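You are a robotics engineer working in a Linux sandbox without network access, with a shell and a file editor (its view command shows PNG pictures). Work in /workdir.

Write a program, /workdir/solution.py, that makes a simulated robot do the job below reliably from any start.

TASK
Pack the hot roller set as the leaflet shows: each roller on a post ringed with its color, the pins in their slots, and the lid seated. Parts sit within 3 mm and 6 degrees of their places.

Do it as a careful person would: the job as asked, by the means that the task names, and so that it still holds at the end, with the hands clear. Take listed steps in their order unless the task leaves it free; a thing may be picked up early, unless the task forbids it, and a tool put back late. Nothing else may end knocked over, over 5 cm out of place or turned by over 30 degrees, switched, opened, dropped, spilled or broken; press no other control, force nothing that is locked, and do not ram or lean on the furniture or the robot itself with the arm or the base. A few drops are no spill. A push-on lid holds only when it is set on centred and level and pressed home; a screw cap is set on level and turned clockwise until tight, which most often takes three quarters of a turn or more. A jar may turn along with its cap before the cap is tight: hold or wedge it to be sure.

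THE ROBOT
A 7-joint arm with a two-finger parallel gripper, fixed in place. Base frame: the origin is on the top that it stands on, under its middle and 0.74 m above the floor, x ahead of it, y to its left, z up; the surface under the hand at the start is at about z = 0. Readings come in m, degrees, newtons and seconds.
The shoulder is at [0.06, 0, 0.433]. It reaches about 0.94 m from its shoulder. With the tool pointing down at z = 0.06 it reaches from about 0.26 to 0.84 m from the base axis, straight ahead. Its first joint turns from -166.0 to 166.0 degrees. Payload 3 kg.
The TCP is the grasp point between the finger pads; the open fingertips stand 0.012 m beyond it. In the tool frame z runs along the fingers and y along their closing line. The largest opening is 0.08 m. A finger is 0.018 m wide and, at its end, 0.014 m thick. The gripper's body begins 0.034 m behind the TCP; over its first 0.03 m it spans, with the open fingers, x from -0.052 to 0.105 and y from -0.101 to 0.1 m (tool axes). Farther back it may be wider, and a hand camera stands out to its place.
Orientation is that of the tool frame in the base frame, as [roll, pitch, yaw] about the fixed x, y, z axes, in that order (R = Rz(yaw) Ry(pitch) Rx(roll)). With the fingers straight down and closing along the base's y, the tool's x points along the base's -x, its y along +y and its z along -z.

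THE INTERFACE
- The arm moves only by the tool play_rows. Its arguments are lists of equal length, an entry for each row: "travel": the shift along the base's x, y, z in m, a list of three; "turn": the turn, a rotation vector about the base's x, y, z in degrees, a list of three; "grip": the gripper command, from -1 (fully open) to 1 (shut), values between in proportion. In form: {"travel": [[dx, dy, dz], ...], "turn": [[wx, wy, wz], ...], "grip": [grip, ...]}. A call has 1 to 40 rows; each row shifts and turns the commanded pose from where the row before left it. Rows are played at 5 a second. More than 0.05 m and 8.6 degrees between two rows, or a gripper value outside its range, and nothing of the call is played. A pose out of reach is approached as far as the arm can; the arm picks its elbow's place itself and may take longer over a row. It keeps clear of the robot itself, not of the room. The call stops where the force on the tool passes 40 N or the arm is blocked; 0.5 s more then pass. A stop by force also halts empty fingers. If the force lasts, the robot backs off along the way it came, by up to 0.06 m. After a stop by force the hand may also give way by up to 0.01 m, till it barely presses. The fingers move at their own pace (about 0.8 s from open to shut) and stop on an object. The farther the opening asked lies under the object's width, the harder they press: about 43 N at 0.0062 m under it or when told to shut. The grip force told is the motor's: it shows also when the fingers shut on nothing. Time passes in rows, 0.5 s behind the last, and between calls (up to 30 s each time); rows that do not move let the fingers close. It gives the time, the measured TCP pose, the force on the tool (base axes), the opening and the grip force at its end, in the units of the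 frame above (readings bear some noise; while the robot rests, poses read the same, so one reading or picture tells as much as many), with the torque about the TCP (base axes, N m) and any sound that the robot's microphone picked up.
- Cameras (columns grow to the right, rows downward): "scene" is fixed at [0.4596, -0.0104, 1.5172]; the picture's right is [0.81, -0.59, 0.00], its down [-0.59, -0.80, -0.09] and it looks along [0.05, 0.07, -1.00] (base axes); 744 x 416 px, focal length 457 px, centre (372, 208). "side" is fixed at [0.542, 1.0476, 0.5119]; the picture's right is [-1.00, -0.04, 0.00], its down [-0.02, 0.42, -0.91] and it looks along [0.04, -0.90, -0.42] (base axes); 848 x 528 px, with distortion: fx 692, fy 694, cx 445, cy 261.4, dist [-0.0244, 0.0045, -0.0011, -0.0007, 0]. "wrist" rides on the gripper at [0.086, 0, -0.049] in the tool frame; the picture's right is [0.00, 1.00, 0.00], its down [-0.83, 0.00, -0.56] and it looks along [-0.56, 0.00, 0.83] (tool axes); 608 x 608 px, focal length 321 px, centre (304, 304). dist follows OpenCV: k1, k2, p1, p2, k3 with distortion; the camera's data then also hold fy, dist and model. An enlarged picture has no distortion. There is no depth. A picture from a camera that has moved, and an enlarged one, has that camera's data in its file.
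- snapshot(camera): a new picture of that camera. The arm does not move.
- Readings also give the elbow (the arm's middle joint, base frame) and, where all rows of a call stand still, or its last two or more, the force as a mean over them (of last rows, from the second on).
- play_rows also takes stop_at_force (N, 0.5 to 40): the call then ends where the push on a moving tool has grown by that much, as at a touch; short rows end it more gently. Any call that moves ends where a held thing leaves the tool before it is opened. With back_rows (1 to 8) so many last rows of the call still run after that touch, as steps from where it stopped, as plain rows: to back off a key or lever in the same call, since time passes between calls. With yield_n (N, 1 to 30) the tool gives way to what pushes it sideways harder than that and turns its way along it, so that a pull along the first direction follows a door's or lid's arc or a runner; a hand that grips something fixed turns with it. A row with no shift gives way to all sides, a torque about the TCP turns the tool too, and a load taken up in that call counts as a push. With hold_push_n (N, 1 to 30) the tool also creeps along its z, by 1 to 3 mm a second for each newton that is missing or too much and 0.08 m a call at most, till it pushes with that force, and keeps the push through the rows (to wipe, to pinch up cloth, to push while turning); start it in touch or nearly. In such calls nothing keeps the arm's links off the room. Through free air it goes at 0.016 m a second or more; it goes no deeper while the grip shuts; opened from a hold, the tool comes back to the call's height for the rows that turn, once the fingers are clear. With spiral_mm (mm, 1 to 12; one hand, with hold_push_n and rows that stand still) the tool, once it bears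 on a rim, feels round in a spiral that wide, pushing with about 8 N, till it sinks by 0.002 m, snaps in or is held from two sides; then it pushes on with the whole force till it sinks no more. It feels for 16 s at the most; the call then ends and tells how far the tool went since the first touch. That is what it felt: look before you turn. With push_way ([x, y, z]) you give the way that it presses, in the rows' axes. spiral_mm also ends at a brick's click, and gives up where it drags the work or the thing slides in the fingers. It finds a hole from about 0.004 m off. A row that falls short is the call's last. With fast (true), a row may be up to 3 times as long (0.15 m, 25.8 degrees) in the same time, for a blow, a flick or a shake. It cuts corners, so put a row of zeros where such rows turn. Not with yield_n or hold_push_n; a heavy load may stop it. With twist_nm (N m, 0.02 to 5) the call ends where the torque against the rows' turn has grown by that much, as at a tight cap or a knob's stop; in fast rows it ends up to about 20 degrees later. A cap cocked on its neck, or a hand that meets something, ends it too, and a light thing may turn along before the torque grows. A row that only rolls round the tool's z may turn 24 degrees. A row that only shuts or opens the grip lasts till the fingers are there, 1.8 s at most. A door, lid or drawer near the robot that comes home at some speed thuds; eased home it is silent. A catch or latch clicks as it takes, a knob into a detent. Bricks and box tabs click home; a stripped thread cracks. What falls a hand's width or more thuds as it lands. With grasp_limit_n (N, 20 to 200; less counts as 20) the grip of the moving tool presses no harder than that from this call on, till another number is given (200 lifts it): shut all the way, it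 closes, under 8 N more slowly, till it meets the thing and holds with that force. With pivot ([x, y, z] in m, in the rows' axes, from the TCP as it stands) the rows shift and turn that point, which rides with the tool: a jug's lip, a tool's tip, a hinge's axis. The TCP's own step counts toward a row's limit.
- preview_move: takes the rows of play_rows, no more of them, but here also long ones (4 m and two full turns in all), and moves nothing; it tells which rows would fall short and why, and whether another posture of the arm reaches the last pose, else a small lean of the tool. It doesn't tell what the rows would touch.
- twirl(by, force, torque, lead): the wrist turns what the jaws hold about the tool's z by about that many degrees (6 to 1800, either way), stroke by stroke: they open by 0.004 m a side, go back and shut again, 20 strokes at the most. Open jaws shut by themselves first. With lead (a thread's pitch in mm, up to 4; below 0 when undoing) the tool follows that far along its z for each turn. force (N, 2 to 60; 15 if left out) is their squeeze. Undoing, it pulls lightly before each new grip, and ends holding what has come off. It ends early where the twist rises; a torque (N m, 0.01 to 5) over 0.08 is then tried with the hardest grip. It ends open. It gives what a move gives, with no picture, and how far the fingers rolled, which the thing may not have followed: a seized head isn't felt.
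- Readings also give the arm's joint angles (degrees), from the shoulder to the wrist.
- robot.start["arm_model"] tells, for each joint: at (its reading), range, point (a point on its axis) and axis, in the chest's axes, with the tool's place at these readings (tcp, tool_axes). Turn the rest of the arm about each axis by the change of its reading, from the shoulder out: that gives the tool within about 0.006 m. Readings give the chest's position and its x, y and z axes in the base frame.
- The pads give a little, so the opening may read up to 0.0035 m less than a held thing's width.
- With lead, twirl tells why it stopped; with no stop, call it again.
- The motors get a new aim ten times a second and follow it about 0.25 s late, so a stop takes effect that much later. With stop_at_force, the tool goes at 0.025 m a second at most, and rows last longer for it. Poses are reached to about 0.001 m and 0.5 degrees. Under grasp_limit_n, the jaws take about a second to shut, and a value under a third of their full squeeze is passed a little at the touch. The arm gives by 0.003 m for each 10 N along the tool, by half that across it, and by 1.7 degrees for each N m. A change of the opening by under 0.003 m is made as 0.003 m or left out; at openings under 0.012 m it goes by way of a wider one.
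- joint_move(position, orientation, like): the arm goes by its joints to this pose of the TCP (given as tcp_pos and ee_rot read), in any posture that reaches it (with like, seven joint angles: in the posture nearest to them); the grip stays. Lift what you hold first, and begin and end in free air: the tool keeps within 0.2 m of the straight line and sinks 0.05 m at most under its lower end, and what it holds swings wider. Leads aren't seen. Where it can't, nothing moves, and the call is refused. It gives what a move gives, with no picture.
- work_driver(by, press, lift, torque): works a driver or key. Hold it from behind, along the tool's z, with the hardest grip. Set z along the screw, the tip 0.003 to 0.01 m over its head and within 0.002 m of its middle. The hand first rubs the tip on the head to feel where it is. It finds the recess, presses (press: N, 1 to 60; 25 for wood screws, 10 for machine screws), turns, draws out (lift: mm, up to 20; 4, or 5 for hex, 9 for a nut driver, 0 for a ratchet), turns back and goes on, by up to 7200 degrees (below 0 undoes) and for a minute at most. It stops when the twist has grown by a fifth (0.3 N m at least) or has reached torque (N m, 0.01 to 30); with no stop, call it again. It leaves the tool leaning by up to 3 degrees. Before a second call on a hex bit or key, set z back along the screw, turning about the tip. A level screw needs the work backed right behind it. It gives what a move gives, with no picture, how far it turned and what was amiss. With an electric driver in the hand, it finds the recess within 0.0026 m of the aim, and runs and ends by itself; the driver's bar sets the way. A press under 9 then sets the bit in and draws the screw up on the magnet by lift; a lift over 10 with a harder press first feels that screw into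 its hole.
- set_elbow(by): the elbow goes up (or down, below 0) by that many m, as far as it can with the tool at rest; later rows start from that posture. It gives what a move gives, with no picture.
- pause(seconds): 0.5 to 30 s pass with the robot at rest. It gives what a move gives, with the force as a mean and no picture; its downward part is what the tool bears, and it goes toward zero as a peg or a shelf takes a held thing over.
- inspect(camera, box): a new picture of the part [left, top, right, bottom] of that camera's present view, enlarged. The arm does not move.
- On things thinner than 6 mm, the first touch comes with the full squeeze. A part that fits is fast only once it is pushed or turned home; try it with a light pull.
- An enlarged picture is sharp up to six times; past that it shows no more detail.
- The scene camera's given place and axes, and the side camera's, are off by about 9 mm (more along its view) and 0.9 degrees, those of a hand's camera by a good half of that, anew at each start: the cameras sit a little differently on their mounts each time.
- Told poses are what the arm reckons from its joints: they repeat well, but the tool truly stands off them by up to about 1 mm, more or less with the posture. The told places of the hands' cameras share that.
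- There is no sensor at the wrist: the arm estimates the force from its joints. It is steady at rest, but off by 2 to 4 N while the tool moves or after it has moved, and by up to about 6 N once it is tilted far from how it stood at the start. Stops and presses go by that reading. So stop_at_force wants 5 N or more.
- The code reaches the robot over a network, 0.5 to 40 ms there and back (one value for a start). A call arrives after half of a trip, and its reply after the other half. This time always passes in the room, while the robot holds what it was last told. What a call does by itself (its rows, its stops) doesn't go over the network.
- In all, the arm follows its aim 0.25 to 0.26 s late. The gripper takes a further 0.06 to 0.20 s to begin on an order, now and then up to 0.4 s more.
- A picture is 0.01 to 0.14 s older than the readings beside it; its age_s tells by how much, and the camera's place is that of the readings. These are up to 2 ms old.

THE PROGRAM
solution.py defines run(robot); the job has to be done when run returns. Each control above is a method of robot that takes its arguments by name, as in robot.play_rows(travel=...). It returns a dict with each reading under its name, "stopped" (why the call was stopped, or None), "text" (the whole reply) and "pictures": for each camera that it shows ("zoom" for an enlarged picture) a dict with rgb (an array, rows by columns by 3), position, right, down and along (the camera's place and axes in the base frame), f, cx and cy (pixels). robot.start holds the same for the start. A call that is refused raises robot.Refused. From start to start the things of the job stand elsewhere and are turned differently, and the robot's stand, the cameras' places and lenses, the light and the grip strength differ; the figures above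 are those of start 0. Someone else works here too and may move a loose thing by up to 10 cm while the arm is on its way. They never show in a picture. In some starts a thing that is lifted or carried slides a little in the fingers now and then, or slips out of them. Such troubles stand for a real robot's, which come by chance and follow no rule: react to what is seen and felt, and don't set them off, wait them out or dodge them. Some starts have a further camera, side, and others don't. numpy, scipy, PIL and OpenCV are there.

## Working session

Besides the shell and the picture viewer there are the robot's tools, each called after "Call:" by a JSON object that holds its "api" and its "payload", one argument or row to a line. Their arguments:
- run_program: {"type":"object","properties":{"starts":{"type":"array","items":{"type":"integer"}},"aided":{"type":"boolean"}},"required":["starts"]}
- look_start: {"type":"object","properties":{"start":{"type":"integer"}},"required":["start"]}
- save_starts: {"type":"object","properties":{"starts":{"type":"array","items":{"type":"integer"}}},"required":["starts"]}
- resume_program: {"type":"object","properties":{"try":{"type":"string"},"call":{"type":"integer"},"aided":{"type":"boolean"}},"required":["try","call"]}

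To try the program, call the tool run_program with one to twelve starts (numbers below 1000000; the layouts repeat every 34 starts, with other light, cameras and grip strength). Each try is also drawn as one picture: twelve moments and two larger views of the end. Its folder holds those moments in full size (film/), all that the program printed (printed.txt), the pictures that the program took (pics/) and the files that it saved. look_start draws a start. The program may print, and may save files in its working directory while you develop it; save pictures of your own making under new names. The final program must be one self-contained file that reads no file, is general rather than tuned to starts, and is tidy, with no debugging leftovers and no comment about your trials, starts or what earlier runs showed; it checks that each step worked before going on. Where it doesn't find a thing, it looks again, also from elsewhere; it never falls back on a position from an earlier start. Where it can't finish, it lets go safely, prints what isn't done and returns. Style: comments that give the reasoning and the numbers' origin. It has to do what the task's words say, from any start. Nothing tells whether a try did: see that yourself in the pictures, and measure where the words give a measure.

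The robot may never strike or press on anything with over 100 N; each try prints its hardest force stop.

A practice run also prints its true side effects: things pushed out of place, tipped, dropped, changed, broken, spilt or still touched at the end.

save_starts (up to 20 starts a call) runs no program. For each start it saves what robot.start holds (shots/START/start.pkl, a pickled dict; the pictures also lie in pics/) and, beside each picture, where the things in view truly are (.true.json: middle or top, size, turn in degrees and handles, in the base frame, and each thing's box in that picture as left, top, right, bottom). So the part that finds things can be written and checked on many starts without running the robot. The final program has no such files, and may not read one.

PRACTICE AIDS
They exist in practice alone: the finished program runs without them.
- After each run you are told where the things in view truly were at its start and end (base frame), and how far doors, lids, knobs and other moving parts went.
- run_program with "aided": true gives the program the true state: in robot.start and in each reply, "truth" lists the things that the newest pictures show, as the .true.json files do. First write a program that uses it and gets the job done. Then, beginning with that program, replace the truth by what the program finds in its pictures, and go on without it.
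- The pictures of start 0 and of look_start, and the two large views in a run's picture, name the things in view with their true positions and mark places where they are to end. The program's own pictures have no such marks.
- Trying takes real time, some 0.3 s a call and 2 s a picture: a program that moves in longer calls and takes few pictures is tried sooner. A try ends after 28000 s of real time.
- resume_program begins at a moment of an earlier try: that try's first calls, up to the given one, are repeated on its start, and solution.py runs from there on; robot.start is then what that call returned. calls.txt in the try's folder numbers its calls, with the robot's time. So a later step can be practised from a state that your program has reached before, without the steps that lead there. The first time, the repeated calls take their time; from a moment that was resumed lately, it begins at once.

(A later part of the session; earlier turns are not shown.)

```bash
cd /workdir; cat > summ.py <<'E'
import json,glob,pickle,numpy as np
for s in range(34):
    d=pickle.load(open(f'shots/{s}/start.pkl','rb'))
    th={}
    for f in glob.glob(f'shots/{s}/pics/*.true.json'):
        for t in json.load(open(f))['things']:
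            th[(t['name'],tuple(t['centre']))]=t
    print('==',s,d['tcp_pos'],d['ee_rot'],list(d['pictures']),[ (p['rgb'].shape[:2],p['f'],np.round(p['position'],2).tolist()) for p in d['pictures'].values()])
    from collections import Counter
    print('   ',dict(Counter(k[0] for k in th)))
    for k,t in th.items():
        if 'heater' in k[0] or 'lid' in k[0] or not 'roller' in k[0]: print('   ',t['name'],t['centre'],t['size'],t['yaw'],t['tilt'])
    p=[t for k,t in th.items() if 'pin' in k[0]]
    if p: print('    pins',np.mean([t['centre'] for t in p],0).round(3),p[0]['size'],[t['yaw'] for t in p],[t['tilt'] for t in p])
    r=[t for k,t in th.items() if k[0].endswith(' roller')]
    print('    rollers r', sorted(round(float(np.hypot(*t['centre'][:2])),2) for t in r), set((t['name'],tuple(t['size']),t['tilt']) for t in r))
E
python3 summ.py
```

```text
== 0 [0.533, 0.0702, 0.3551] [180.0, 0.0, 180.0] ['scene', 'wrist', 'side'] [((416, 744), 457.2, [0.46, -0.01, 1.52]), ((608, 608), 321.3, [0.45, 0.07, 0.4]), ((528, 848), 692.0, [0.54, 1.05, 0.51])]
    {'roller heater': 1, 'jumbo roller': 4, 'large roller': 3, 'small roller': 2, 'roller pin': 5, 'roller lid': 1}
    roller heater [0.527, 0.205, 0.046] [0.31, 0.16, 0.092] 138.0 0
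    roller lid [0.817, 0.433, 0.051] [0.29, 0.144, 0.101] 134.0 0
    pins [0.68  0.33  0.035] [0.023, 0.006, 0.062] [-160.0, -160.0, -160.0, -160.0, -160.0] [3, 3, 3, 3, 3]
    rollers r [0.23, 0.29, 0.3, 0.39, 0.5, 0.55, 0.58, 0.58, 0.68] {('small roller', (0.026, 0.026, 0.062), 0), ('large roller', (0.033, 0.033, 0.062), 0), ('jumbo roller', (0.04, 0.04, 0.062), 0)}
== 1 [-0.0164, 0.4681, 0.2838] [180.0, 0.0, -180.0] ['scene', 'wrist', 'side'] [((416, 744), 499.5, [0.01, 0.52, 1.11]), ((608, 608), 321.3, [-0.1, 0.47, 0.33]), ((528, 848), 594.3, [0.25, -0.56, 0.51])]
    {'roller heater': 1, 'jumbo roller': 4, 'large roller': 3, 'small roller': 2, 'roller pin': 5, 'roller lid': 1}
    roller heater [0.173, 0.376, 0.046] [0.31, 0.16, 0.092] -16.0 0
    roller lid [0.333, 0.721, 0.051] [0.29, 0.144, 0.101] -171.0 0
    pins [0.336 0.561 0.035] [0.023, 0.006, 0.062] [-75.0, -75.0, -75.0, -75.0, -75.0] [3, 3, 3, 3, 3]
    rollers r [0.22, 0.25, 0.29, 0.33, 0.36, 0.41, 0.44, 0.51, 0.58] {('small roller', (0.026, 0.026, 0.062), 0), ('large roller', (0.033, 0.033, 0.062), 0), ('jumbo roller', (0.04, 0.04, 0.062), 0)}
== 2 [0.4782, 0.2922, 0.2658] [179.9, 0.1, 180.0] ['scene', 'wrist', 'side'] [((416, 744), 501.1, [0.5, 0.34, 1.21]), ((608, 608), 321.3, [0.39, 0.29, 0.32]), ((528, 848), 712.4, [-0.02, -1.06, 0.66])]
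    {'roller heater': 1, 'jumbo roller': 4, 'large roller': 3, 'small roller': 2, 'roller pin': 5, 'roller lid': 1}
    roller heater [0.272, 0.189, 0.046] [0.31, 0.16, 0.092] -94.0 0
    roller lid [0.401, 0.639, 0.051] [0.29, 0.144, 0.101] 125.0 0
    pins [0.347 0.419 0.035] [0.023, 0.006, 0.062] [-97.0, -97.0, -97.0, -97.0, -97.0] [3, 3, 3, 3, 3]
    rollers r [0.28, 0.3, 0.36, 0.4, 0.45, 0.45, 0.47, 0.47, 0.54] {('small roller', (0.026, 0.026, 0.062), 0), ('large roller', (0.033, 0.033, 0.062), 0), ('jumbo roller', (0.04, 0.04, 0.062), 0)}
== 3 [0.1783, 0.3471, 0.3515] [180.0, 0.0, -180.0] ['scene', 'wrist', 'side'] [((416, 744), 481.8, [0.44, -0.02, 1.13]), ((608, 608), 321.3, [0.09, 0.35, 0.4]), ((528, 848), 712.4, [-0.39, 1.02, 0.56])]
    {'roller heater': 1, 'jumbo roller': 4, 'large roller': 3, 'small roller': 2, 'roller pin': 5, 'roller lid': 1}
    roller heater [0.393, 0.244, 0.046] [0.31, 0.16, 0.092] 83.0 0
    roller lid [0.313, 0.712, 0.051] [0.29, 0.144, 0.101] -70.0 0
    pins [0.369 0.467 0.035] [0.023, 0.006, 0.062] [-87.0, -87.0, -87.0, -87.0, -87.0] [3, 3, 3, 3, 3]
    rollers r [0.19, 0.27, 0.29, 0.29, 0.33, 0.35, 0.37, 0.38, 0.42] {('small roller', (0.026, 0.026, 0.062), 0), ('large roller', (0.033, 0.033, 0.062), 0), ('jumbo roller', (0.04, 0.04, 0.062), 0)}
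== 4 [0.4687, 0.1816, 0.3244] [180.0, 0.1, 179.9] ['scene', 'wrist', 'side'] [((416, 744), 282.4, [0.06, -0.64, 0.71]), ((608, 608), 321.3, [0.38, 0.18, 0.37]), ((528, 848), 619.3, [-0.02, -0.71, 0.53])]
    {'roller heater': 1, 'jumbo roller': 4, 'large roller': 3, 'small roller': 2, 'roller pin': 5, 'roller lid': 1}
    roller heater [0.461, 0.064, 0.046] [0.31, 0.16, 0.092] -132.0 0
    roller lid [0.786, 0.345, 0.051] [0.29, 0.144, 0.101] -81.0 0
    pins [0.641 0.202 0.035] [0.023, 0.006, 0.062] [-120.0, -120.0, -120.0, -120.0, -120.0] [3, 3, 3, 3, 3]
    rollers r [0.18, 0.27, 0.28, 0.29, 0.39, 0.41, 0.46, 0.58, 0.62] {('small roller', (0.026, 0.026, 0.062), 0), ('large roller', (0.033, 0.033, 0.062), 0), ('jumbo roller', (0.04, 0.04, 0.062), 0)}
== 5 [0.4754, -0.084, 0.339] [-180.0, 0.0, -179.9] ['scene', 'wrist', 'side'] [((416, 744), 502.8, [0.35, -0.41, 1.19]), ((608, 608), 321.3, [0.39, -0.08, 0.39]), ((528, 848), 633.7, [-0.46, -0.11, 0.56])]
    {'roller heater': 1, 'jumbo roller': 4, 'large roller': 3, 'small roller': 2, 'roller pin': 5, 'roller lid': 1}
    roller heater [0.451, -0.24, 0.046] [0.31, 0.16, 0.092] 178.0 0
    roller lid [0.889, -0.155, 0.051] [0.29, 0.144, 0.101] 75.0 0
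    pins [ 0.695 -0.23   0.035] [0.023, 0.006, 0.062] [-158.0, -158.0, -158.0, -158.0, -158.0] [3, 3, 3, 3, 3]
    rollers r [0.27, 0.28, 0.31, 0.31, 0.37, 0.38, 0.4, 0.47, 0.47] {('small roller', (0.026, 0.026, 0.062), 0), ('large roller', (0.033, 0.033, 0.062), 0), ('jumbo roller', (0.04, 0.04, 0.062), 0)}
== 6 [0.4478, 0.3359, 0.3034] [-179.9, 0.0, -179.9] ['scene', 'wrist', 'side'] [((416, 744), 506.3, [0.48, 0.4, 1.23]), ((608, 608), 321.3, [0.36, 0.34, 0.35]), ((528, 848), 712.4, [-0.19, 0.82, 1.05])]
    {'roller heater': 1, 'jumbo roller': 4, 'large roller': 3, 'small roller': 2, 'roller pin': 5, 'roller lid': 1}
    roller heater [0.138, 0.317, 0.046] [0.31, 0.16, 0.092] 177.0 0
    roller lid [0.401, 0.747, 0.051] [0.29, 0.144, 0.101] -92.0 0
    pins [0.161 0.471 0.035] [0.023, 0.006, 0.062] [-112.0, -112.0, -112.0, -112.0, -112.0] [3, 3, 3, 3, 3]
    rollers r [0.25, 0.27, 0.32, 0.39, 0.5, 0.5, 0.5, 0.51, 0.57] {('small roller', (0.026, 0.026, 0.062), 0), ('large roller', (0.033, 0.033, 0.062), 0), ('jumbo roller', (0.04, 0.04, 0.062), 0)}
== 7 [0.4902, 0.0084, 0.2892] [-180.0, 0.1, -179.9] ['scene', 'wrist', 'side'] [((416, 744), 511.8, [0.6, -0.26, 1.13]), ((608, 608), 321.3, [0.4, 0.01, 0.34]), ((528, 848), 712.4, [-0.45, -0.36, 0.48])]
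    {'roller heater': 1, 'jumbo roller': 4, 'large roller': 3, 'small roller': 2, 'roller pin': 5, 'roller lid': 1}
    roller heater [0.382, 0.033, 0.046] [0.31, 0.16, 0.092] 38.0 0
    roller lid [0.722, 0.258, 0.051] [0.29, 0.144, 0.101] -6.0 0
    pins [0.557 0.155 0.035] [0.023, 0.006, 0.062] [-133.0, -133.0, -133.0, -133.0, -133.0] [3, 3, 3, 3, 3]
    rollers r [0.2, 0.26, 0.3, 0.33, 0.39, 0.39, 0.42, 0.49, 0.56] {('small roller', (0.026, 0.026, 0.062), 0), ('large roller', (0.033, 0.033, 0.062), 0), ('jumbo roller', (0.04, 0.04, 0.062), 0)}
== 8 [0.4738, 0.2976, 0.356] [-179.9, 0.1, -179.9] ['scene', 'wrist', 'side'] [((416, 744), 354.8, [0.25, -0.24, 1.14]), ((608, 608), 321.3, [0.39, 0.3, 0.4]), ((528, 848), 712.4, [0.42, 1.01, 0.41])]
    {'roller heater': 1, 'jumbo roller': 4, 'large roller': 3, 'small roller': 2, 'roller pin': 5, 'roller lid': 1}
    roller heater [0.412, 0.001, 0.046] [0.31, 0.16, 0.092] -144.0 0
    roller lid [0.781, 0.277, 0.051] [0.29, 0.144, 0.101] 133.0 0
    pins [0.555 0.178 0.035] [0.023, 0.006, 0.062] [-128.0, -128.0, -128.0, -128.0, -128.0] [3, 3, 3, 3, 3]
    rollers r [0.24, 0.26, 0.27, 0.34, 0.38, 0.45, 0.46, 0.47, 0.48] {('small roller', (0.026, 0.026, 0.062), 0), ('large roller', (0.033, 0.033, 0.062), 0), ('jumbo roller', (0.04, 0.04, 0.062), 0)}
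== 9 [0.4748, 0.0996, 0.2939] [180.0, 0.0, 180.0] ['scene', 'wrist', 'side'] [((416, 744), 571.5, [0.33, -0.35, 1.16]), ((608, 608), 321.3, [0.39, 0.1, 0.34]), ((528, 848), 712.4, [0.79, -1.17, 0.63])]
    {'roller heater': 1, 'jumbo roller': 4, 'large roller': 3, 'small roller': 2, 'roller pin': 5, 'roller lid': 1}
    roller heater [0.379, 0.023, 0.046] [0.31, 0.16, 0.092] -51.0 0
    roller lid [0.078, 0.424, 0.051] [0.29, 0.144, 0.101] 141.0 0
    pins [0.252 0.27  0.035] [0.023, 0.006, 0.062] [-30.0, -30.0, -30.0, -30.0, -30.0] [3, 3, 3, 3, 3]
    rollers r [0.48, 0.53, 0.54, 0.58, 0.59, 0.67, 0.73, 0.75, 0.82] {('small roller', (0.026, 0.026, 0.062), 0), ('large roller', (0.033, 0.033, 0.062), 0), ('jumbo roller', (0.04, 0.04, 0.062), 0)}
== 10 [0.0069, 0.4211, 0.2874] [-180.0, 0.0, -180.0] ['scene', 'wrist', 'side'] [((416, 744), 483.7, [-0.04, 0.46, 1.17]), ((608, 608), 321.3, [-0.08, 0.42, 0.34]), ((528, 848), 695.5, [-0.38, 1.15, 0.58])]
    {'roller heater': 1, 'jumbo roller': 4, 'large roller': 3, 'small roller': 2, 'roller pin': 5, 'roller lid': 1}
    roller heater [0.217, 0.521, 0.046] [0.31, 0.16, 0.092] 179.0 0
    roller lid [0.221, 0.836, 0.051] [0.29, 0.144, 0.101] -3.0 0
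    pins [0.168 0.676 0.035] [0.023, 0.006, 0.062] [-82.0, -82.0, -82.0, -82.0, -82.0] [3, 3, 3, 3, 3]
    rollers r [0.23, 0.28, 0.35, 0.36, 0.36, 0.36, 0.41, 0.43, 0.52] {('small roller', (0.026, 0.026, 0.062), 0), ('large roller', (0.033, 0.033, 0.062), 0), ('jumbo roller', (0.04, 0.04, 0.062), 0)}
== 11 [-0.0155, -0.434, 0.3087] [180.0, 0.0, -179.9] ['scene', 'wrist', 'side'] [((416, 744), 494.5, [0.38, -0.21, 1.19]), ((608, 608), 321.3, [-0.1, -0.43, 0.36]), ((528, 848), 691.8, [-0.04, -1.22, 0.37])]
    {'roller heater': 1, 'jumbo roller': 4, 'large roller': 3, 'small roller': 2, 'roller pin': 5, 'roller lid': 1}
    roller heater [0.178, -0.348, 0.046] [0.31, 0.16, 0.092] -162.0 0
    roller lid [0.38, 0.111, 0.051] [0.29, 0.144, 0.101] -50.0 0
    pins [ 0.227 -0.132  0.035] [0.023, 0.006, 0.062] [-92.0, -92.0, -92.0, -92.0, -92.0] [3, 3, 3, 3, 3]
    rollers r [0.54, 0.58, 0.6, 0.63, 0.64, 0.68, 0.76, 0.83, 0.83] {('small roller', (0.026, 0.026, 0.062), 0), ('large roller', (0.033, 0.033, 0.062), 0), ('jumbo roller', (0.04, 0.04, 0.062), 0)}
== 12 [0.3159, -0.3095, 0.319] [-180.0, 0.0, -180.0] ['scene', 'wrist', 'side'] [((416, 744), 571.5, [0.18, -0.61, 1.49]), ((608, 608), 321.3, [0.23, -0.31, 0.37]), ((528, 848), 598.5, [0.03, -1.2, 0.51])]
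    {'roller heater': 1, 'jumbo roller': 4, 'large roller': 3, 'small roller': 2, 'roller pin': 5, 'roller lid': 1}
    roller heater [0.397, -0.333, 0.046] [0.31, 0.16, 0.092] -95.0 0
    roller lid [0.328, 0.085, 0.051] [0.29, 0.144, 0.101] -25.0 0
    pins [ 0.205 -0.198  0.035] [0.023, 0.006, 0.062] [-83.0, -83.0, -83.0, -83.0, -83.0] [3, 3, 3, 3, 3]
    rollers r [0.41, 0.47, 0.51, 0.62, 0.74, 0.77, 0.77, 0.83, 0.84] {('small roller', (0.026, 0.026, 0.062), 0), ('large roller', (0.033, 0.033, 0.062), 0), ('jumbo roller', (0.04, 0.04, 0.062), 0)}
== 13 [0.1865, 0.4478, 0.3465] [-180.0, 0.0, 180.0] ['scene', 'wrist', 'side'] [((416, 744), 571.5, [0.44, 0.65, 1.49]), ((608, 608), 321.3, [0.1, 0.45, 0.4]), ((528, 848), 642.4, [-0.35, 1.05, 0.67])]
    {'roller heater': 1, 'jumbo roller': 4, 'large roller': 3, 'small roller': 2, 'roller pin': 5, 'roller lid': 1}
    roller heater [0.156, 0.446, 0.046] [0.31, 0.16, 0.092] -5.0 0
    roller lid [0.175, 0.781, 0.051] [0.29, 0.144, 0.101] 11.0 0
    pins [0.143 0.594 0.035] [0.023, 0.006, 0.062] [-89.0, -89.0, -89.0, -89.0, -89.0] [3, 3, 3, 3, 3]
    rollers r [0.27, 0.29, 0.32, 0.4, 0.42, 0.43, 0.49, 0.5, 0.52] {('small roller', (0.026, 0.026, 0.062), 0), ('large roller', (0.033, 0.033, 0.062), 0), ('jumbo roller', (0.04, 0.04, 0.062), 0)}
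== 14 [0.4106, 0.1473, 0.3248] [180.0, 0.1, -179.9] ['scene', 'wrist', 'side'] [((416, 744), 384.6, [0.19, -0.21, 1.13]), ((608, 608), 321.3, [0.32, 0.15, 0.37]), ((528, 848), 604.1, [-0.02, -0.76, 0.45])]
    {'roller heater': 1, 'jumbo roller': 4, 'large roller': 3, 'small roller': 2, 'roller pin': 5, 'roller lid': 1}
    roller heater [0.317, 0.146, 0.046] [0.31, 0.16, 0.092] -10.0 0
    roller lid [0.325, 0.535, 0.051] [0.29, 0.144, 0.101] -105.0 0
    pins [0.29  0.31  0.035] [0.023, 0.006, 0.062] [-102.0, -102.0, -102.0, -102.0, -102.0] [3, 3, 3, 3, 3]
    rollers r [0.21, 0.26, 0.3, 0.3, 0.35, 0.41, 0.42, 0.43, 0.51] {('small roller', (0.026, 0.026, 0.062), 0), ('large roller', (0.033, 0.033, 0.062), 0), ('jumbo roller', (0.04, 0.04, 0.062), 0)}
== 15 [0.1902, 0.434, 0.2601] [-179.9, 0.0, -179.8] ['scene', 'wrist', 'side'] [((416, 744), 453.2, [0.55, 0.12, 1.19]), ((608, 608), 321.3, [0.1, 0.43, 0.31]), ((528, 848), 712.4, [-0.49, 1.09, 0.42])]
    {'roller heater': 1, 'jumbo roller': 4, 'large roller': 3, 'small roller': 2, 'roller pin': 5, 'roller lid': 1}
    roller heater [0.344, 0.378, 0.046] [0.31, 0.16, 0.092] -85.0 0
    roller lid [0.206, 0.836, 0.051] [0.29, 0.144, 0.101] 152.0 0
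    pins [0.333 0.646 0.035] [0.023, 0.006, 0.062] [-77.0, -77.0, -77.0, -77.0, -77.0] [3, 3, 3, 3, 3]
    rollers r [0.25, 0.27, 0.27, 0.28, 0.33, 0.35, 0.41, 0.42, 0.49] {('small roller', (0.026, 0.026, 0.062), 0), ('large roller', (0.033, 0.033, 0.062), 0), ('jumbo roller', (0.04, 0.04, 0.062), 0)}
== 16 [0.4477, -0.1855, 0.3287] [-180.0, -0.1, -180.0] ['scene', 'wrist', 'side'] [((416, 744), 493.7, [-0.05, -0.47, 1.1]), ((608, 608), 321.3, [0.36, -0.19, 0.38]), ((528, 848), 712.4, [-0.38, -1.04, 0.4])]
    {'roller heater': 1, 'jumbo roller': 4, 'large roller': 3, 'small roller': 2, 'roller pin': 5, 'roller lid': 1}
    roller heater [0.172, -0.325, 0.046] [0.31, 0.16, 0.092] 175.0 0
    roller lid [0.326, 0.07, 0.051] [0.29, 0.144, 0.101] 167.0 0
    pins [ 0.36  -0.121  0.035] [0.023, 0.006, 0.062] [-118.0, -118.0, -118.0, -118.0, -118.0] [3, 3, 3, 3, 3]
    rollers r [0.62, 0.65, 0.7, 0.7, 0.72, 0.76, 0.8, 0.8, 0.83] {('small roller', (0.026, 0.026, 0.062), 0), ('large roller', (0.033, 0.033, 0.062), 0), ('jumbo roller', (0.04, 0.04, 0.062), 0)}
== 17 [0.4539, -0.171, 0.3081] [-180.0, 0.0, 180.0] ['scene', 'wrist', 'side'] [((416, 744), 519.8, [0.36, 0.53, 1.16]), ((608, 608), 321.3, [0.37, -0.17, 0.36]), ((528, 848), 635.9, [-0.04, -0.66, 0.43])]
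    {'roller heater': 1, 'jumbo roller': 4, 'large roller': 3, 'small roller': 2, 'roller pin': 5, 'roller lid': 1}
    roller heater [0.387, 0.209, 0.046] [0.31, 0.16, 0.092] 146.0 0
    roller lid [0.853, 0.342, 0.051] [0.29, 0.144, 0.101] -84.0 0
    pins [0.596 0.264 0.035] [0.023, 0.006, 0.062] [-147.0, -147.0, -147.0, -147.0, -147.0] [3, 3, 3, 3, 3]
    rollers r [0.25, 0.35, 0.38, 0.38, 0.39, 0.47, 0.49, 0.54, 0.6] {('small roller', (0.026, 0.026, 0.062), 0), ('large roller', (0.033, 0.033, 0.062), 0), ('jumbo roller', (0.04, 0.04, 0.062), 0)}
== 18 [0.5183, -0.1511, 0.2763] [-180.0, 0.0, 179.9] ['scene', 'wrist', 'side'] [((416, 744), 571.5, [0.41, 0.55, 1.42]), ((608, 608), 321.3, [0.43, -0.15, 0.33]), ((528, 848), 589.4, [-0.38, -0.43, 0.53])]
    {'roller heater': 1, 'jumbo roller': 4, 'large roller': 3, 'small roller': 2, 'roller pin': 5, 'roller lid': 1}
    roller heater [0.467, 0.121, 0.046] [0.31, 0.16, 0.092] 139.0 0
    roller lid [0.788, 0.22, 0.051] [0.29, 0.144, 0.101] -37.0 0
    pins [0.517 0.269 0.035] [0.023, 0.006, 0.062] [-138.0, -138.0, -138.0, -138.0, -138.0] [3, 3, 3, 3, 3]
    rollers r [0.25, 0.28, 0.3, 0.36, 0.39, 0.4, 0.44, 0.47, 0.49] {('small roller', (0.026, 0.026, 0.062), 0), ('large roller', (0.033, 0.033, 0.062), 0), ('jumbo roller', (0.04, 0.04, 0.062), 0)}
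== 19 [0.4784, 0.0796, 0.2842] [-180.0, 0.0, -179.9] ['scene', 'wrist', 'side'] [((416, 744), 568.3, [-0.01, 0.39, 1.11]), ((608, 608), 321.3, [0.39, 0.08, 0.33]), ((528, 848), 634.3, [0.41, -0.62, 0.49])]
    {'roller heater': 1, 'jumbo roller': 4, 'large roller': 3, 'small roller': 2, 'roller pin': 5, 'roller lid': 1}
    roller heater [0.252, 0.258, 0.046] [0.31, 0.16, 0.092] -93.0 0
    roller lid [0.296, 0.678, 0.051] [0.29, 0.144, 0.101] 10.0 0
    pins [0.33  0.498 0.035] [0.023, 0.006, 0.062] [-97.0, -97.0, -97.0, -97.0, -97.0] [3, 3, 3, 3, 3]
    rollers r [0.22, 0.28, 0.33, 0.37, 0.39, 0.42, 0.43, 0.5, 0.55] {('small roller', (0.026, 0.026, 0.062), 0), ('large roller', (0.033, 0.033, 0.062), 0), ('jumbo roller', (0.04, 0.04, 0.062), 0)}
== 20 [0.2768, -0.3833, 0.3383] [180.0, 0.0, 179.9] ['scene', 'wrist', 'side'] [((416, 744), 571.5, [0.26, 0.21, 1.2]), ((608, 608), 321.3, [0.19, -0.38, 0.39]), ((528, 848), 621.2, [-0.49, -0.55, 0.53])]
    {'roller heater': 1, 'jumbo roller': 4, 'large roller': 3, 'small roller': 2, 'roller pin': 5, 'roller lid': 1}
    roller heater [0.355, -0.089, 0.046] [0.31, 0.16, 0.092] -142.0 0
    roller lid [0.663, 0.209, 0.051] [0.29, 0.144, 0.101] -158.0 0
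    pins [0.441 0.124 0.035] [0.023, 0.006, 0.062] [-134.0, -134.0, -134.0, -134.0, -134.0] [3, 3, 3, 3, 3]
    rollers r [0.22, 0.24, 0.3, 0.33, 0.41, 0.46, 0.46, 0.46, 0.49] {('small roller', (0.026, 0.026, 0.062), 0), ('large roller', (0.033, 0.033, 0.062), 0), ('jumbo roller', (0.04, 0.04, 0.062), 0)}
== 21 [0.2886, 0.4097, 0.2735] [-180.0, 0.0, 180.0] ['scene', 'wrist', 'side'] [((416, 744), 394.1, [0.57, 0.5, 1.18]), ((608, 608), 321.3, [0.2, 0.41, 0.32]), ((528, 848), 712.4, [0.54, 1.16, 0.52])]
    {'roller heater': 1, 'jumbo roller': 4, 'large roller': 3, 'small roller': 2, 'roller pin': 5, 'roller lid': 1}
    roller heater [0.504, 0.186, 0.046] [0.31, 0.16, 0.092] 143.0 0
    roller lid [0.825, 0.42, 0.051] [0.29, 0.144, 0.101] -28.0 0
    pins [0.625 0.387 0.035] [0.023, 0.006, 0.062] [-133.0, -133.0, -133.0, -133.0, -133.0] [3, 3, 3, 3, 3]
    rollers r [0.29, 0.29, 0.33, 0.4, 0.41, 0.44, 0.47, 0.5, 0.52] {('small roller', (0.026, 0.026, 0.062), 0), ('large roller', (0.033, 0.033, 0.062), 0), ('jumbo roller', (0.04, 0.04, 0.062), 0)}
== 22 [0.1325, 0.4589, 0.3668] [-180.0, 0.0, -180.0] ['scene', 'wrist', 'side'] [((416, 744), 571.5, [0.47, 0.39, 1.13]), ((608, 608), 321.3, [0.05, 0.46, 0.42]), ((528, 848), 712.4, [-0.08, 0.51, 1.47])]
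    {'roller heater': 1, 'jumbo roller': 4, 'large roller': 3, 'small roller': 2, 'roller pin': 5, 'roller lid': 1}
    roller heater [0.183, 0.362, 0.046] [0.31, 0.16, 0.092] -31.0 0
    roller lid [0.274, 0.791, 0.051] [0.29, 0.144, 0.101] 169.0 0
    pins [0.255 0.596 0.035] [0.023, 0.006, 0.062] [-120.0, -120.0, -120.0, -120.0, -120.0] [3, 3, 3, 3, 3]
    rollers r [0.23, 0.28, 0.29, 0.33, 0.35, 0.35, 0.41, 0.5, 0.68] {('small roller', (0.026, 0.026, 0.062), 0), ('large roller', (0.033, 0.033, 0.062), 0), ('jumbo roller', (0.04, 0.04, 0.062), 0)}
== 23 [0.4746, 0.1019, 0.3112] [180.0, 0.1, -179.9] ['scene', 'wrist', 'side'] [((416, 744), 571.5, [0.01, -0.25, 1.2]), ((608, 608), 321.3, [0.39, 0.1, 0.36]), ((528, 848), 578.8, [0.05, -1.1, 0.54])]
    {'roller heater': 1, 'jumbo roller': 4, 'large roller': 3, 'small roller': 2, 'roller pin': 5, 'roller lid': 1}
    roller heater [0.287, -0.229, 0.046] [0.31, 0.16, 0.092] -87.0 0
    roller lid [0.248, 0.265, 0.051] [0.29, 0.144, 0.101] 118.0 0
    pins [0.32  0.021 0.035] [0.023, 0.006, 0.062] [-124.0, -124.0, -124.0, -124.0, -124.0] [3, 3, 3, 3, 3]
    rollers r [0.3, 0.5, 0.52, 0.54, 0.57, 0.58, 0.65, 0.69, 0.72] {('small roller', (0.026, 0.026, 0.062), 0), ('large roller', (0.033, 0.033, 0.062), 0), ('jumbo roller', (0.04, 0.04, 0.062), 0)}
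== 24 [0.3746, -0.3081, 0.3042] [180.0, 0.0, -180.0] ['scene', 'wrist', 'side'] [((416, 744), 412.4, [0.59, 0.26, 1.11]), ((608, 608), 321.3, [0.29, -0.31, 0.35]), ((528, 848), 628.3, [0.8, -0.81, 0.59])]
    {'roller heater': 1, 'jumbo roller': 4, 'large roller': 3, 'small roller': 2, 'roller pin': 5, 'roller lid': 1}
    roller heater [0.402, -0.003, 0.046] [0.31, 0.16, 0.092] -121.0 0
    roller lid [0.311, 0.427, 0.051] [0.29, 0.144, 0.101] 32.0 0
    pins [0.233 0.114 0.035] [0.023, 0.006, 0.062] [-17.0, -17.0, -17.0, -17.0, -17.0] [3, 3, 3, 3, 3]
    rollers r [0.52, 0.61, 0.62, 0.66, 0.68, 0.77, 0.82, 0.85, 0.86] {('small roller', (0.026, 0.026, 0.062), 0), ('large roller', (0.033, 0.033, 0.062), 0), ('jumbo roller', (0.04, 0.04, 0.062), 0)}
== 25 [0.4736, 0.0486, 0.2931] [-180.0, 0.0, 179.9] ['scene', 'wrist', 'side'] [((416, 744), 571.5, [0.5, 0.05, 1.51]), ((608, 608), 321.3, [0.39, 0.05, 0.34]), ((528, 848), 712.4, [-0.26, -0.38, 0.37])]
    {'roller heater': 1, 'jumbo roller': 4, 'large roller': 3, 'small roller': 2, 'roller pin': 5, 'roller lid': 1}
    roller heater [0.569, 0.012, 0.046] [0.31, 0.16, 0.092] -135.0 0
    roller lid [0.781, 0.473, 0.051] [0.29, 0.144, 0.101] 139.0 0
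    pins [0.739 0.209 0.035] [0.023, 0.006, 0.062] [-121.0, -121.0, -121.0, -121.0, -121.0] [3, 3, 3, 3, 3]
    rollers r [0.27, 0.3, 0.31, 0.36, 0.39, 0.42, 0.42, 0.46, 0.6] {('small roller', (0.026, 0.026, 0.062), 0), ('large roller', (0.033, 0.033, 0.062), 0), ('jumbo roller', (0.04, 0.04, 0.062), 0)}
== 26 [0.3076, -0.2887, 0.2991] [-180.0, 0.0, -179.9] ['scene', 'wrist', 'side'] [((416, 744), 499.7, [0.27, -0.18, 1.19]), ((608, 608), 321.3, [0.22, -0.29, 0.35]), ((528, 848), 662.4, [0.86, -0.87, 0.45])]
    {'roller heater': 1, 'jumbo roller': 4, 'large roller': 3, 'small roller': 2, 'roller pin': 5, 'roller lid': 1}
    roller heater [0.336, -0.056, 0.046] [0.31, 0.16, 0.092] 41.0 0
    roller lid [0.252, 0.384, 0.051] [0.29, 0.144, 0.101] -126.0 0
    pins [0.251 0.093 0.035] [0.023, 0.006, 0.062] [-22.0, -22.0, -22.0, -22.0, -22.0] [3, 3, 3, 3, 3]
    rollers r [0.46, 0.53, 0.53, 0.56, 0.69, 0.73, 0.73, 0.84, 0.89] {('small roller', (0.026, 0.026, 0.062), 0), ('large roller', (0.033, 0.033, 0.062), 0), ('jumbo roller', (0.04, 0.04, 0.062), 0)}
== 27 [0.0628, 0.4944, 0.3345] [180.0, 0.0, -180.0] ['scene', 'wrist', 'side'] [((416, 744), 451.7, [0.41, 0.27, 1.2]), ((608, 608), 321.3, [-0.02, 0.49, 0.38]), ((528, 848), 480.6, [-0.05, 0.91, 1.02])]
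    {'roller heater': 1, 'jumbo roller': 4, 'large roller': 3, 'small roller': 2, 'roller pin': 5, 'roller lid': 1}
    roller heater [0.295, 0.427, 0.046] [0.31, 0.16, 0.092] -172.0 0
    roller lid [0.386, 0.784, 0.051] [0.29, 0.144, 0.101] 149.0 0
    pins [0.346 0.593 0.035] [0.023, 0.006, 0.062] [-78.0, -78.0, -78.0, -78.0, -78.0] [3, 3, 3, 3, 3]
    rollers r [0.25, 0.32, 0.35, 0.4, 0.42, 0.44, 0.48, 0.51, 0.52] {('small roller', (0.026, 0.026, 0.062), 0), ('large roller', (0.033, 0.033, 0.062), 0), ('jumbo roller', (0.04, 0.04, 0.062), 0)}
== 28 [0.2779, 0.3403, 0.3535] [-180.0, -0.1, -180.0] ['scene', 'wrist', 'side'] [((416, 744), 548.2, [0.6, 0.42, 1.1]), ((608, 608), 321.3, [0.19, 0.34, 0.4]), ((528, 848), 712.4, [-0.29, 1.03, 0.46])]
    {'roller heater': 1, 'jumbo roller': 4, 'large roller': 3, 'small roller': 2, 'roller pin': 5, 'roller lid': 1}
    roller heater [0.271, 0.303, 0.046] [0.31, 0.16, 0.092] -94.0 0
    roller lid [0.366, 0.699, 0.051] [0.29, 0.144, 0.101] -173.0 0
    pins [0.25  0.536 0.035] [0.023, 0.006, 0.062] [-97.0, -97.0, -97.0, -97.0, -97.0] [3, 3, 3, 3, 3]
    rollers r [0.2, 0.27, 0.29, 0.34, 0.38, 0.44, 0.44, 0.48, 0.55] {('small roller', (0.026, 0.026, 0.062), 0), ('large roller', (0.033, 0.033, 0.062), 0), ('jumbo roller', (0.04, 0.04, 0.062), 0)}
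== 29 [0.0135, 0.5515, 0.3304] [180.0, 0.0, 180.0] ['scene', 'wrist', 'side'] [((416, 744), 436.4, [0.3, 0.35, 1.17]), ((608, 608), 321.3, [-0.07, 0.55, 0.38]), ((528, 848), 712.4, [-0.51, 0.96, 0.34])]
    {'roller heater': 1, 'jumbo roller': 4, 'large roller': 3, 'small roller': 2, 'roller pin': 5, 'roller lid': 1}
    roller heater [0.121, 0.374, 0.046] [0.31, 0.16, 0.092] -3.0 0
    roller lid [0.315, 0.721, 0.051] [0.29, 0.144, 0.101] 2.0 0
    pins [0.396 0.523 0.035] [0.023, 0.006, 0.062] [-51.0, -51.0, -51.0, -51.0, -51.0] [3, 3, 3, 3, 3]
    rollers r [0.27, 0.3, 0.31, 0.32, 0.38, 0.41, 0.42, 0.46, 0.5] {('small roller', (0.026, 0.026, 0.062), 0), ('large roller', (0.033, 0.033, 0.062), 0), ('jumbo roller', (0.04, 0.04, 0.062), 0)}
== 30 [0.5137, 0.2225, 0.2721] [-180.0, 0.0, 179.8] ['scene', 'wrist', 'side'] [((416, 744), 484.8, [0.81, 0.2, 1.53]), ((608, 608), 321.3, [0.43, 0.22, 0.32]), ((528, 848), 712.4, [-0.44, -0.55, 0.36])]
    {'roller heater': 1, 'jumbo roller': 4, 'large roller': 3, 'small roller': 2, 'roller pin': 5, 'roller lid': 1}
    roller heater [0.372, 0.096, 0.046] [0.31, 0.16, 0.092] 116.0 0
    roller lid [0.753, 0.278, 0.051] [0.29, 0.144, 0.101] 76.0 0
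    pins [0.597 0.118 0.035] [0.023, 0.006, 0.062] [-139.0, -139.0, -139.0, -139.0, -139.0] [3, 3, 3, 3, 3]
    rollers r [0.21, 0.28, 0.33, 0.34, 0.37, 0.39, 0.45, 0.45, 0.49] {('small roller', (0.026, 0.026, 0.062), 0), ('large roller', (0.033, 0.033, 0.062), 0), ('jumbo roller', (0.04, 0.04, 0.062), 0)}
== 31 [0.4308, 0.3576, 0.3364] [-180.0, 0.0, 180.0] ['scene', 'wrist', 'side'] [((416, 744), 437.9, [0.35, -0.33, 1.13]), ((608, 608), 321.3, [0.34, 0.36, 0.39]), ((528, 848), 712.4, [0.52, -1.3, 0.61])]
    {'roller heater': 1, 'jumbo roller': 4, 'large roller': 3, 'small roller': 2, 'roller pin': 5, 'roller lid': 1}
    roller heater [0.413, -0.015, 0.046] [0.31, 0.16, 0.092] -46.0 0
    roller lid [0.247, 0.361, 0.051] [0.29, 0.144, 0.101] -151.0 0
    pins [0.289 0.167 0.035] [0.023, 0.006, 0.062] [-48.0, -48.0, -48.0, -48.0, -48.0] [3, 3, 3, 3, 3]
    rollers r [0.33, 0.52, 0.65, 0.66, 0.68, 0.74, 0.75, 0.83, 0.87] {('small roller', (0.026, 0.026, 0.062), 0), ('large roller', (0.033, 0.033, 0.062), 0), ('jumbo roller', (0.04, 0.04, 0.062), 0)}
== 32 [0.4044, -0.2041, 0.2583] [180.0, 0.0, -180.0] ['scene', 'wrist', 'side'] [((416, 744), 571.5, [0.6, -0.38, 1.51]), ((608, 608), 321.3, [0.32, -0.2, 0.31]), ((528, 848), 672.3, [-0.5, -0.09, 0.44])]
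    {'roller heater': 1, 'jumbo roller': 4, 'large roller': 3, 'small roller': 2, 'roller pin': 5, 'roller lid': 1}
    roller heater [0.421, -0.106, 0.046] [0.31, 0.16, 0.092] 80.0 0
    roller lid [0.827, -0.3, 0.051] [0.29, 0.144, 0.101] 111.0 0
    pins [ 0.601 -0.382  0.035] [0.023, 0.006, 0.062] [152.0, 152.0, 152.0, 152.0, 152.0] [3, 3, 3, 3, 3]
    rollers r [0.27, 0.27, 0.35, 0.42, 0.46, 0.46, 0.48, 0.54, 0.63] {('small roller', (0.026, 0.026, 0.062), 0), ('large roller', (0.033, 0.033, 0.062), 0), ('jumbo roller', (0.04, 0.04, 0.062), 0)}
== 33 [0.4514, -0.1776, 0.3206] [180.0, 0.0, -180.0] ['scene', 'wrist', 'side'] [((416, 744), 550.2, [0.24, 0.39, 1.05]), ((608, 608), 321.3, [0.37, -0.18, 0.37]), ((528, 848), 712.4, [-0.27, 0.38, 0.54])]
    {'roller heater': 1, 'jumbo roller': 4, 'large roller': 3, 'small roller': 2, 'roller pin': 5, 'roller lid': 1}
    roller heater [0.514, 0.26, 0.046] [0.31, 0.16, 0.092] -33.0 0
    roller lid [0.766, 0.514, 0.051] [0.29, 0.144, 0.101] -29.0 0
    pins [0.708 0.33  0.035] [0.023, 0.006, 0.062] [-143.0, -143.0, -143.0, -143.0, -143.0] [3, 3, 3, 3, 3]
    rollers r [0.28, 0.3, 0.37, 0.39, 0.46, 0.48, 0.53, 0.61, 0.73] {('small roller', (0.026, 0.026, 0.062), 0), ('large roller', (0.033, 0.033, 0.062), 0), ('jumbo roller', (0.04, 0.04, 0.062), 0)}
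```

```bash
cd /workdir; python3 -c "
import cv2,numpy as np
for k in range(3):
    ims=[]
    for s in range(k*12,min(34,k*12+12)):
        im=cv2.imread(f'shots/{s}/pics/000_scene.png')
        im=cv2.resize(im,(640,int(640*im.shape[0]/im.shape[1])))
        c=np.zeros((400,640,3),np.uint8); h=min(400,im.shape[0]); c[:h]=im[:h]
        cv2.putText(c,str(s),(5,25),0,1,(0,0,255),2)
        ims.append(c)
    while len(ims)<12: ims.append(np.zeros_like(ims[0]))
    cv2.imwrite(f'pics/scenes{k}.png',np.vstack([np.hstack(ims[i*3:i*3+3]) for i in range(4)]))
"
```

```text
(no output)
```

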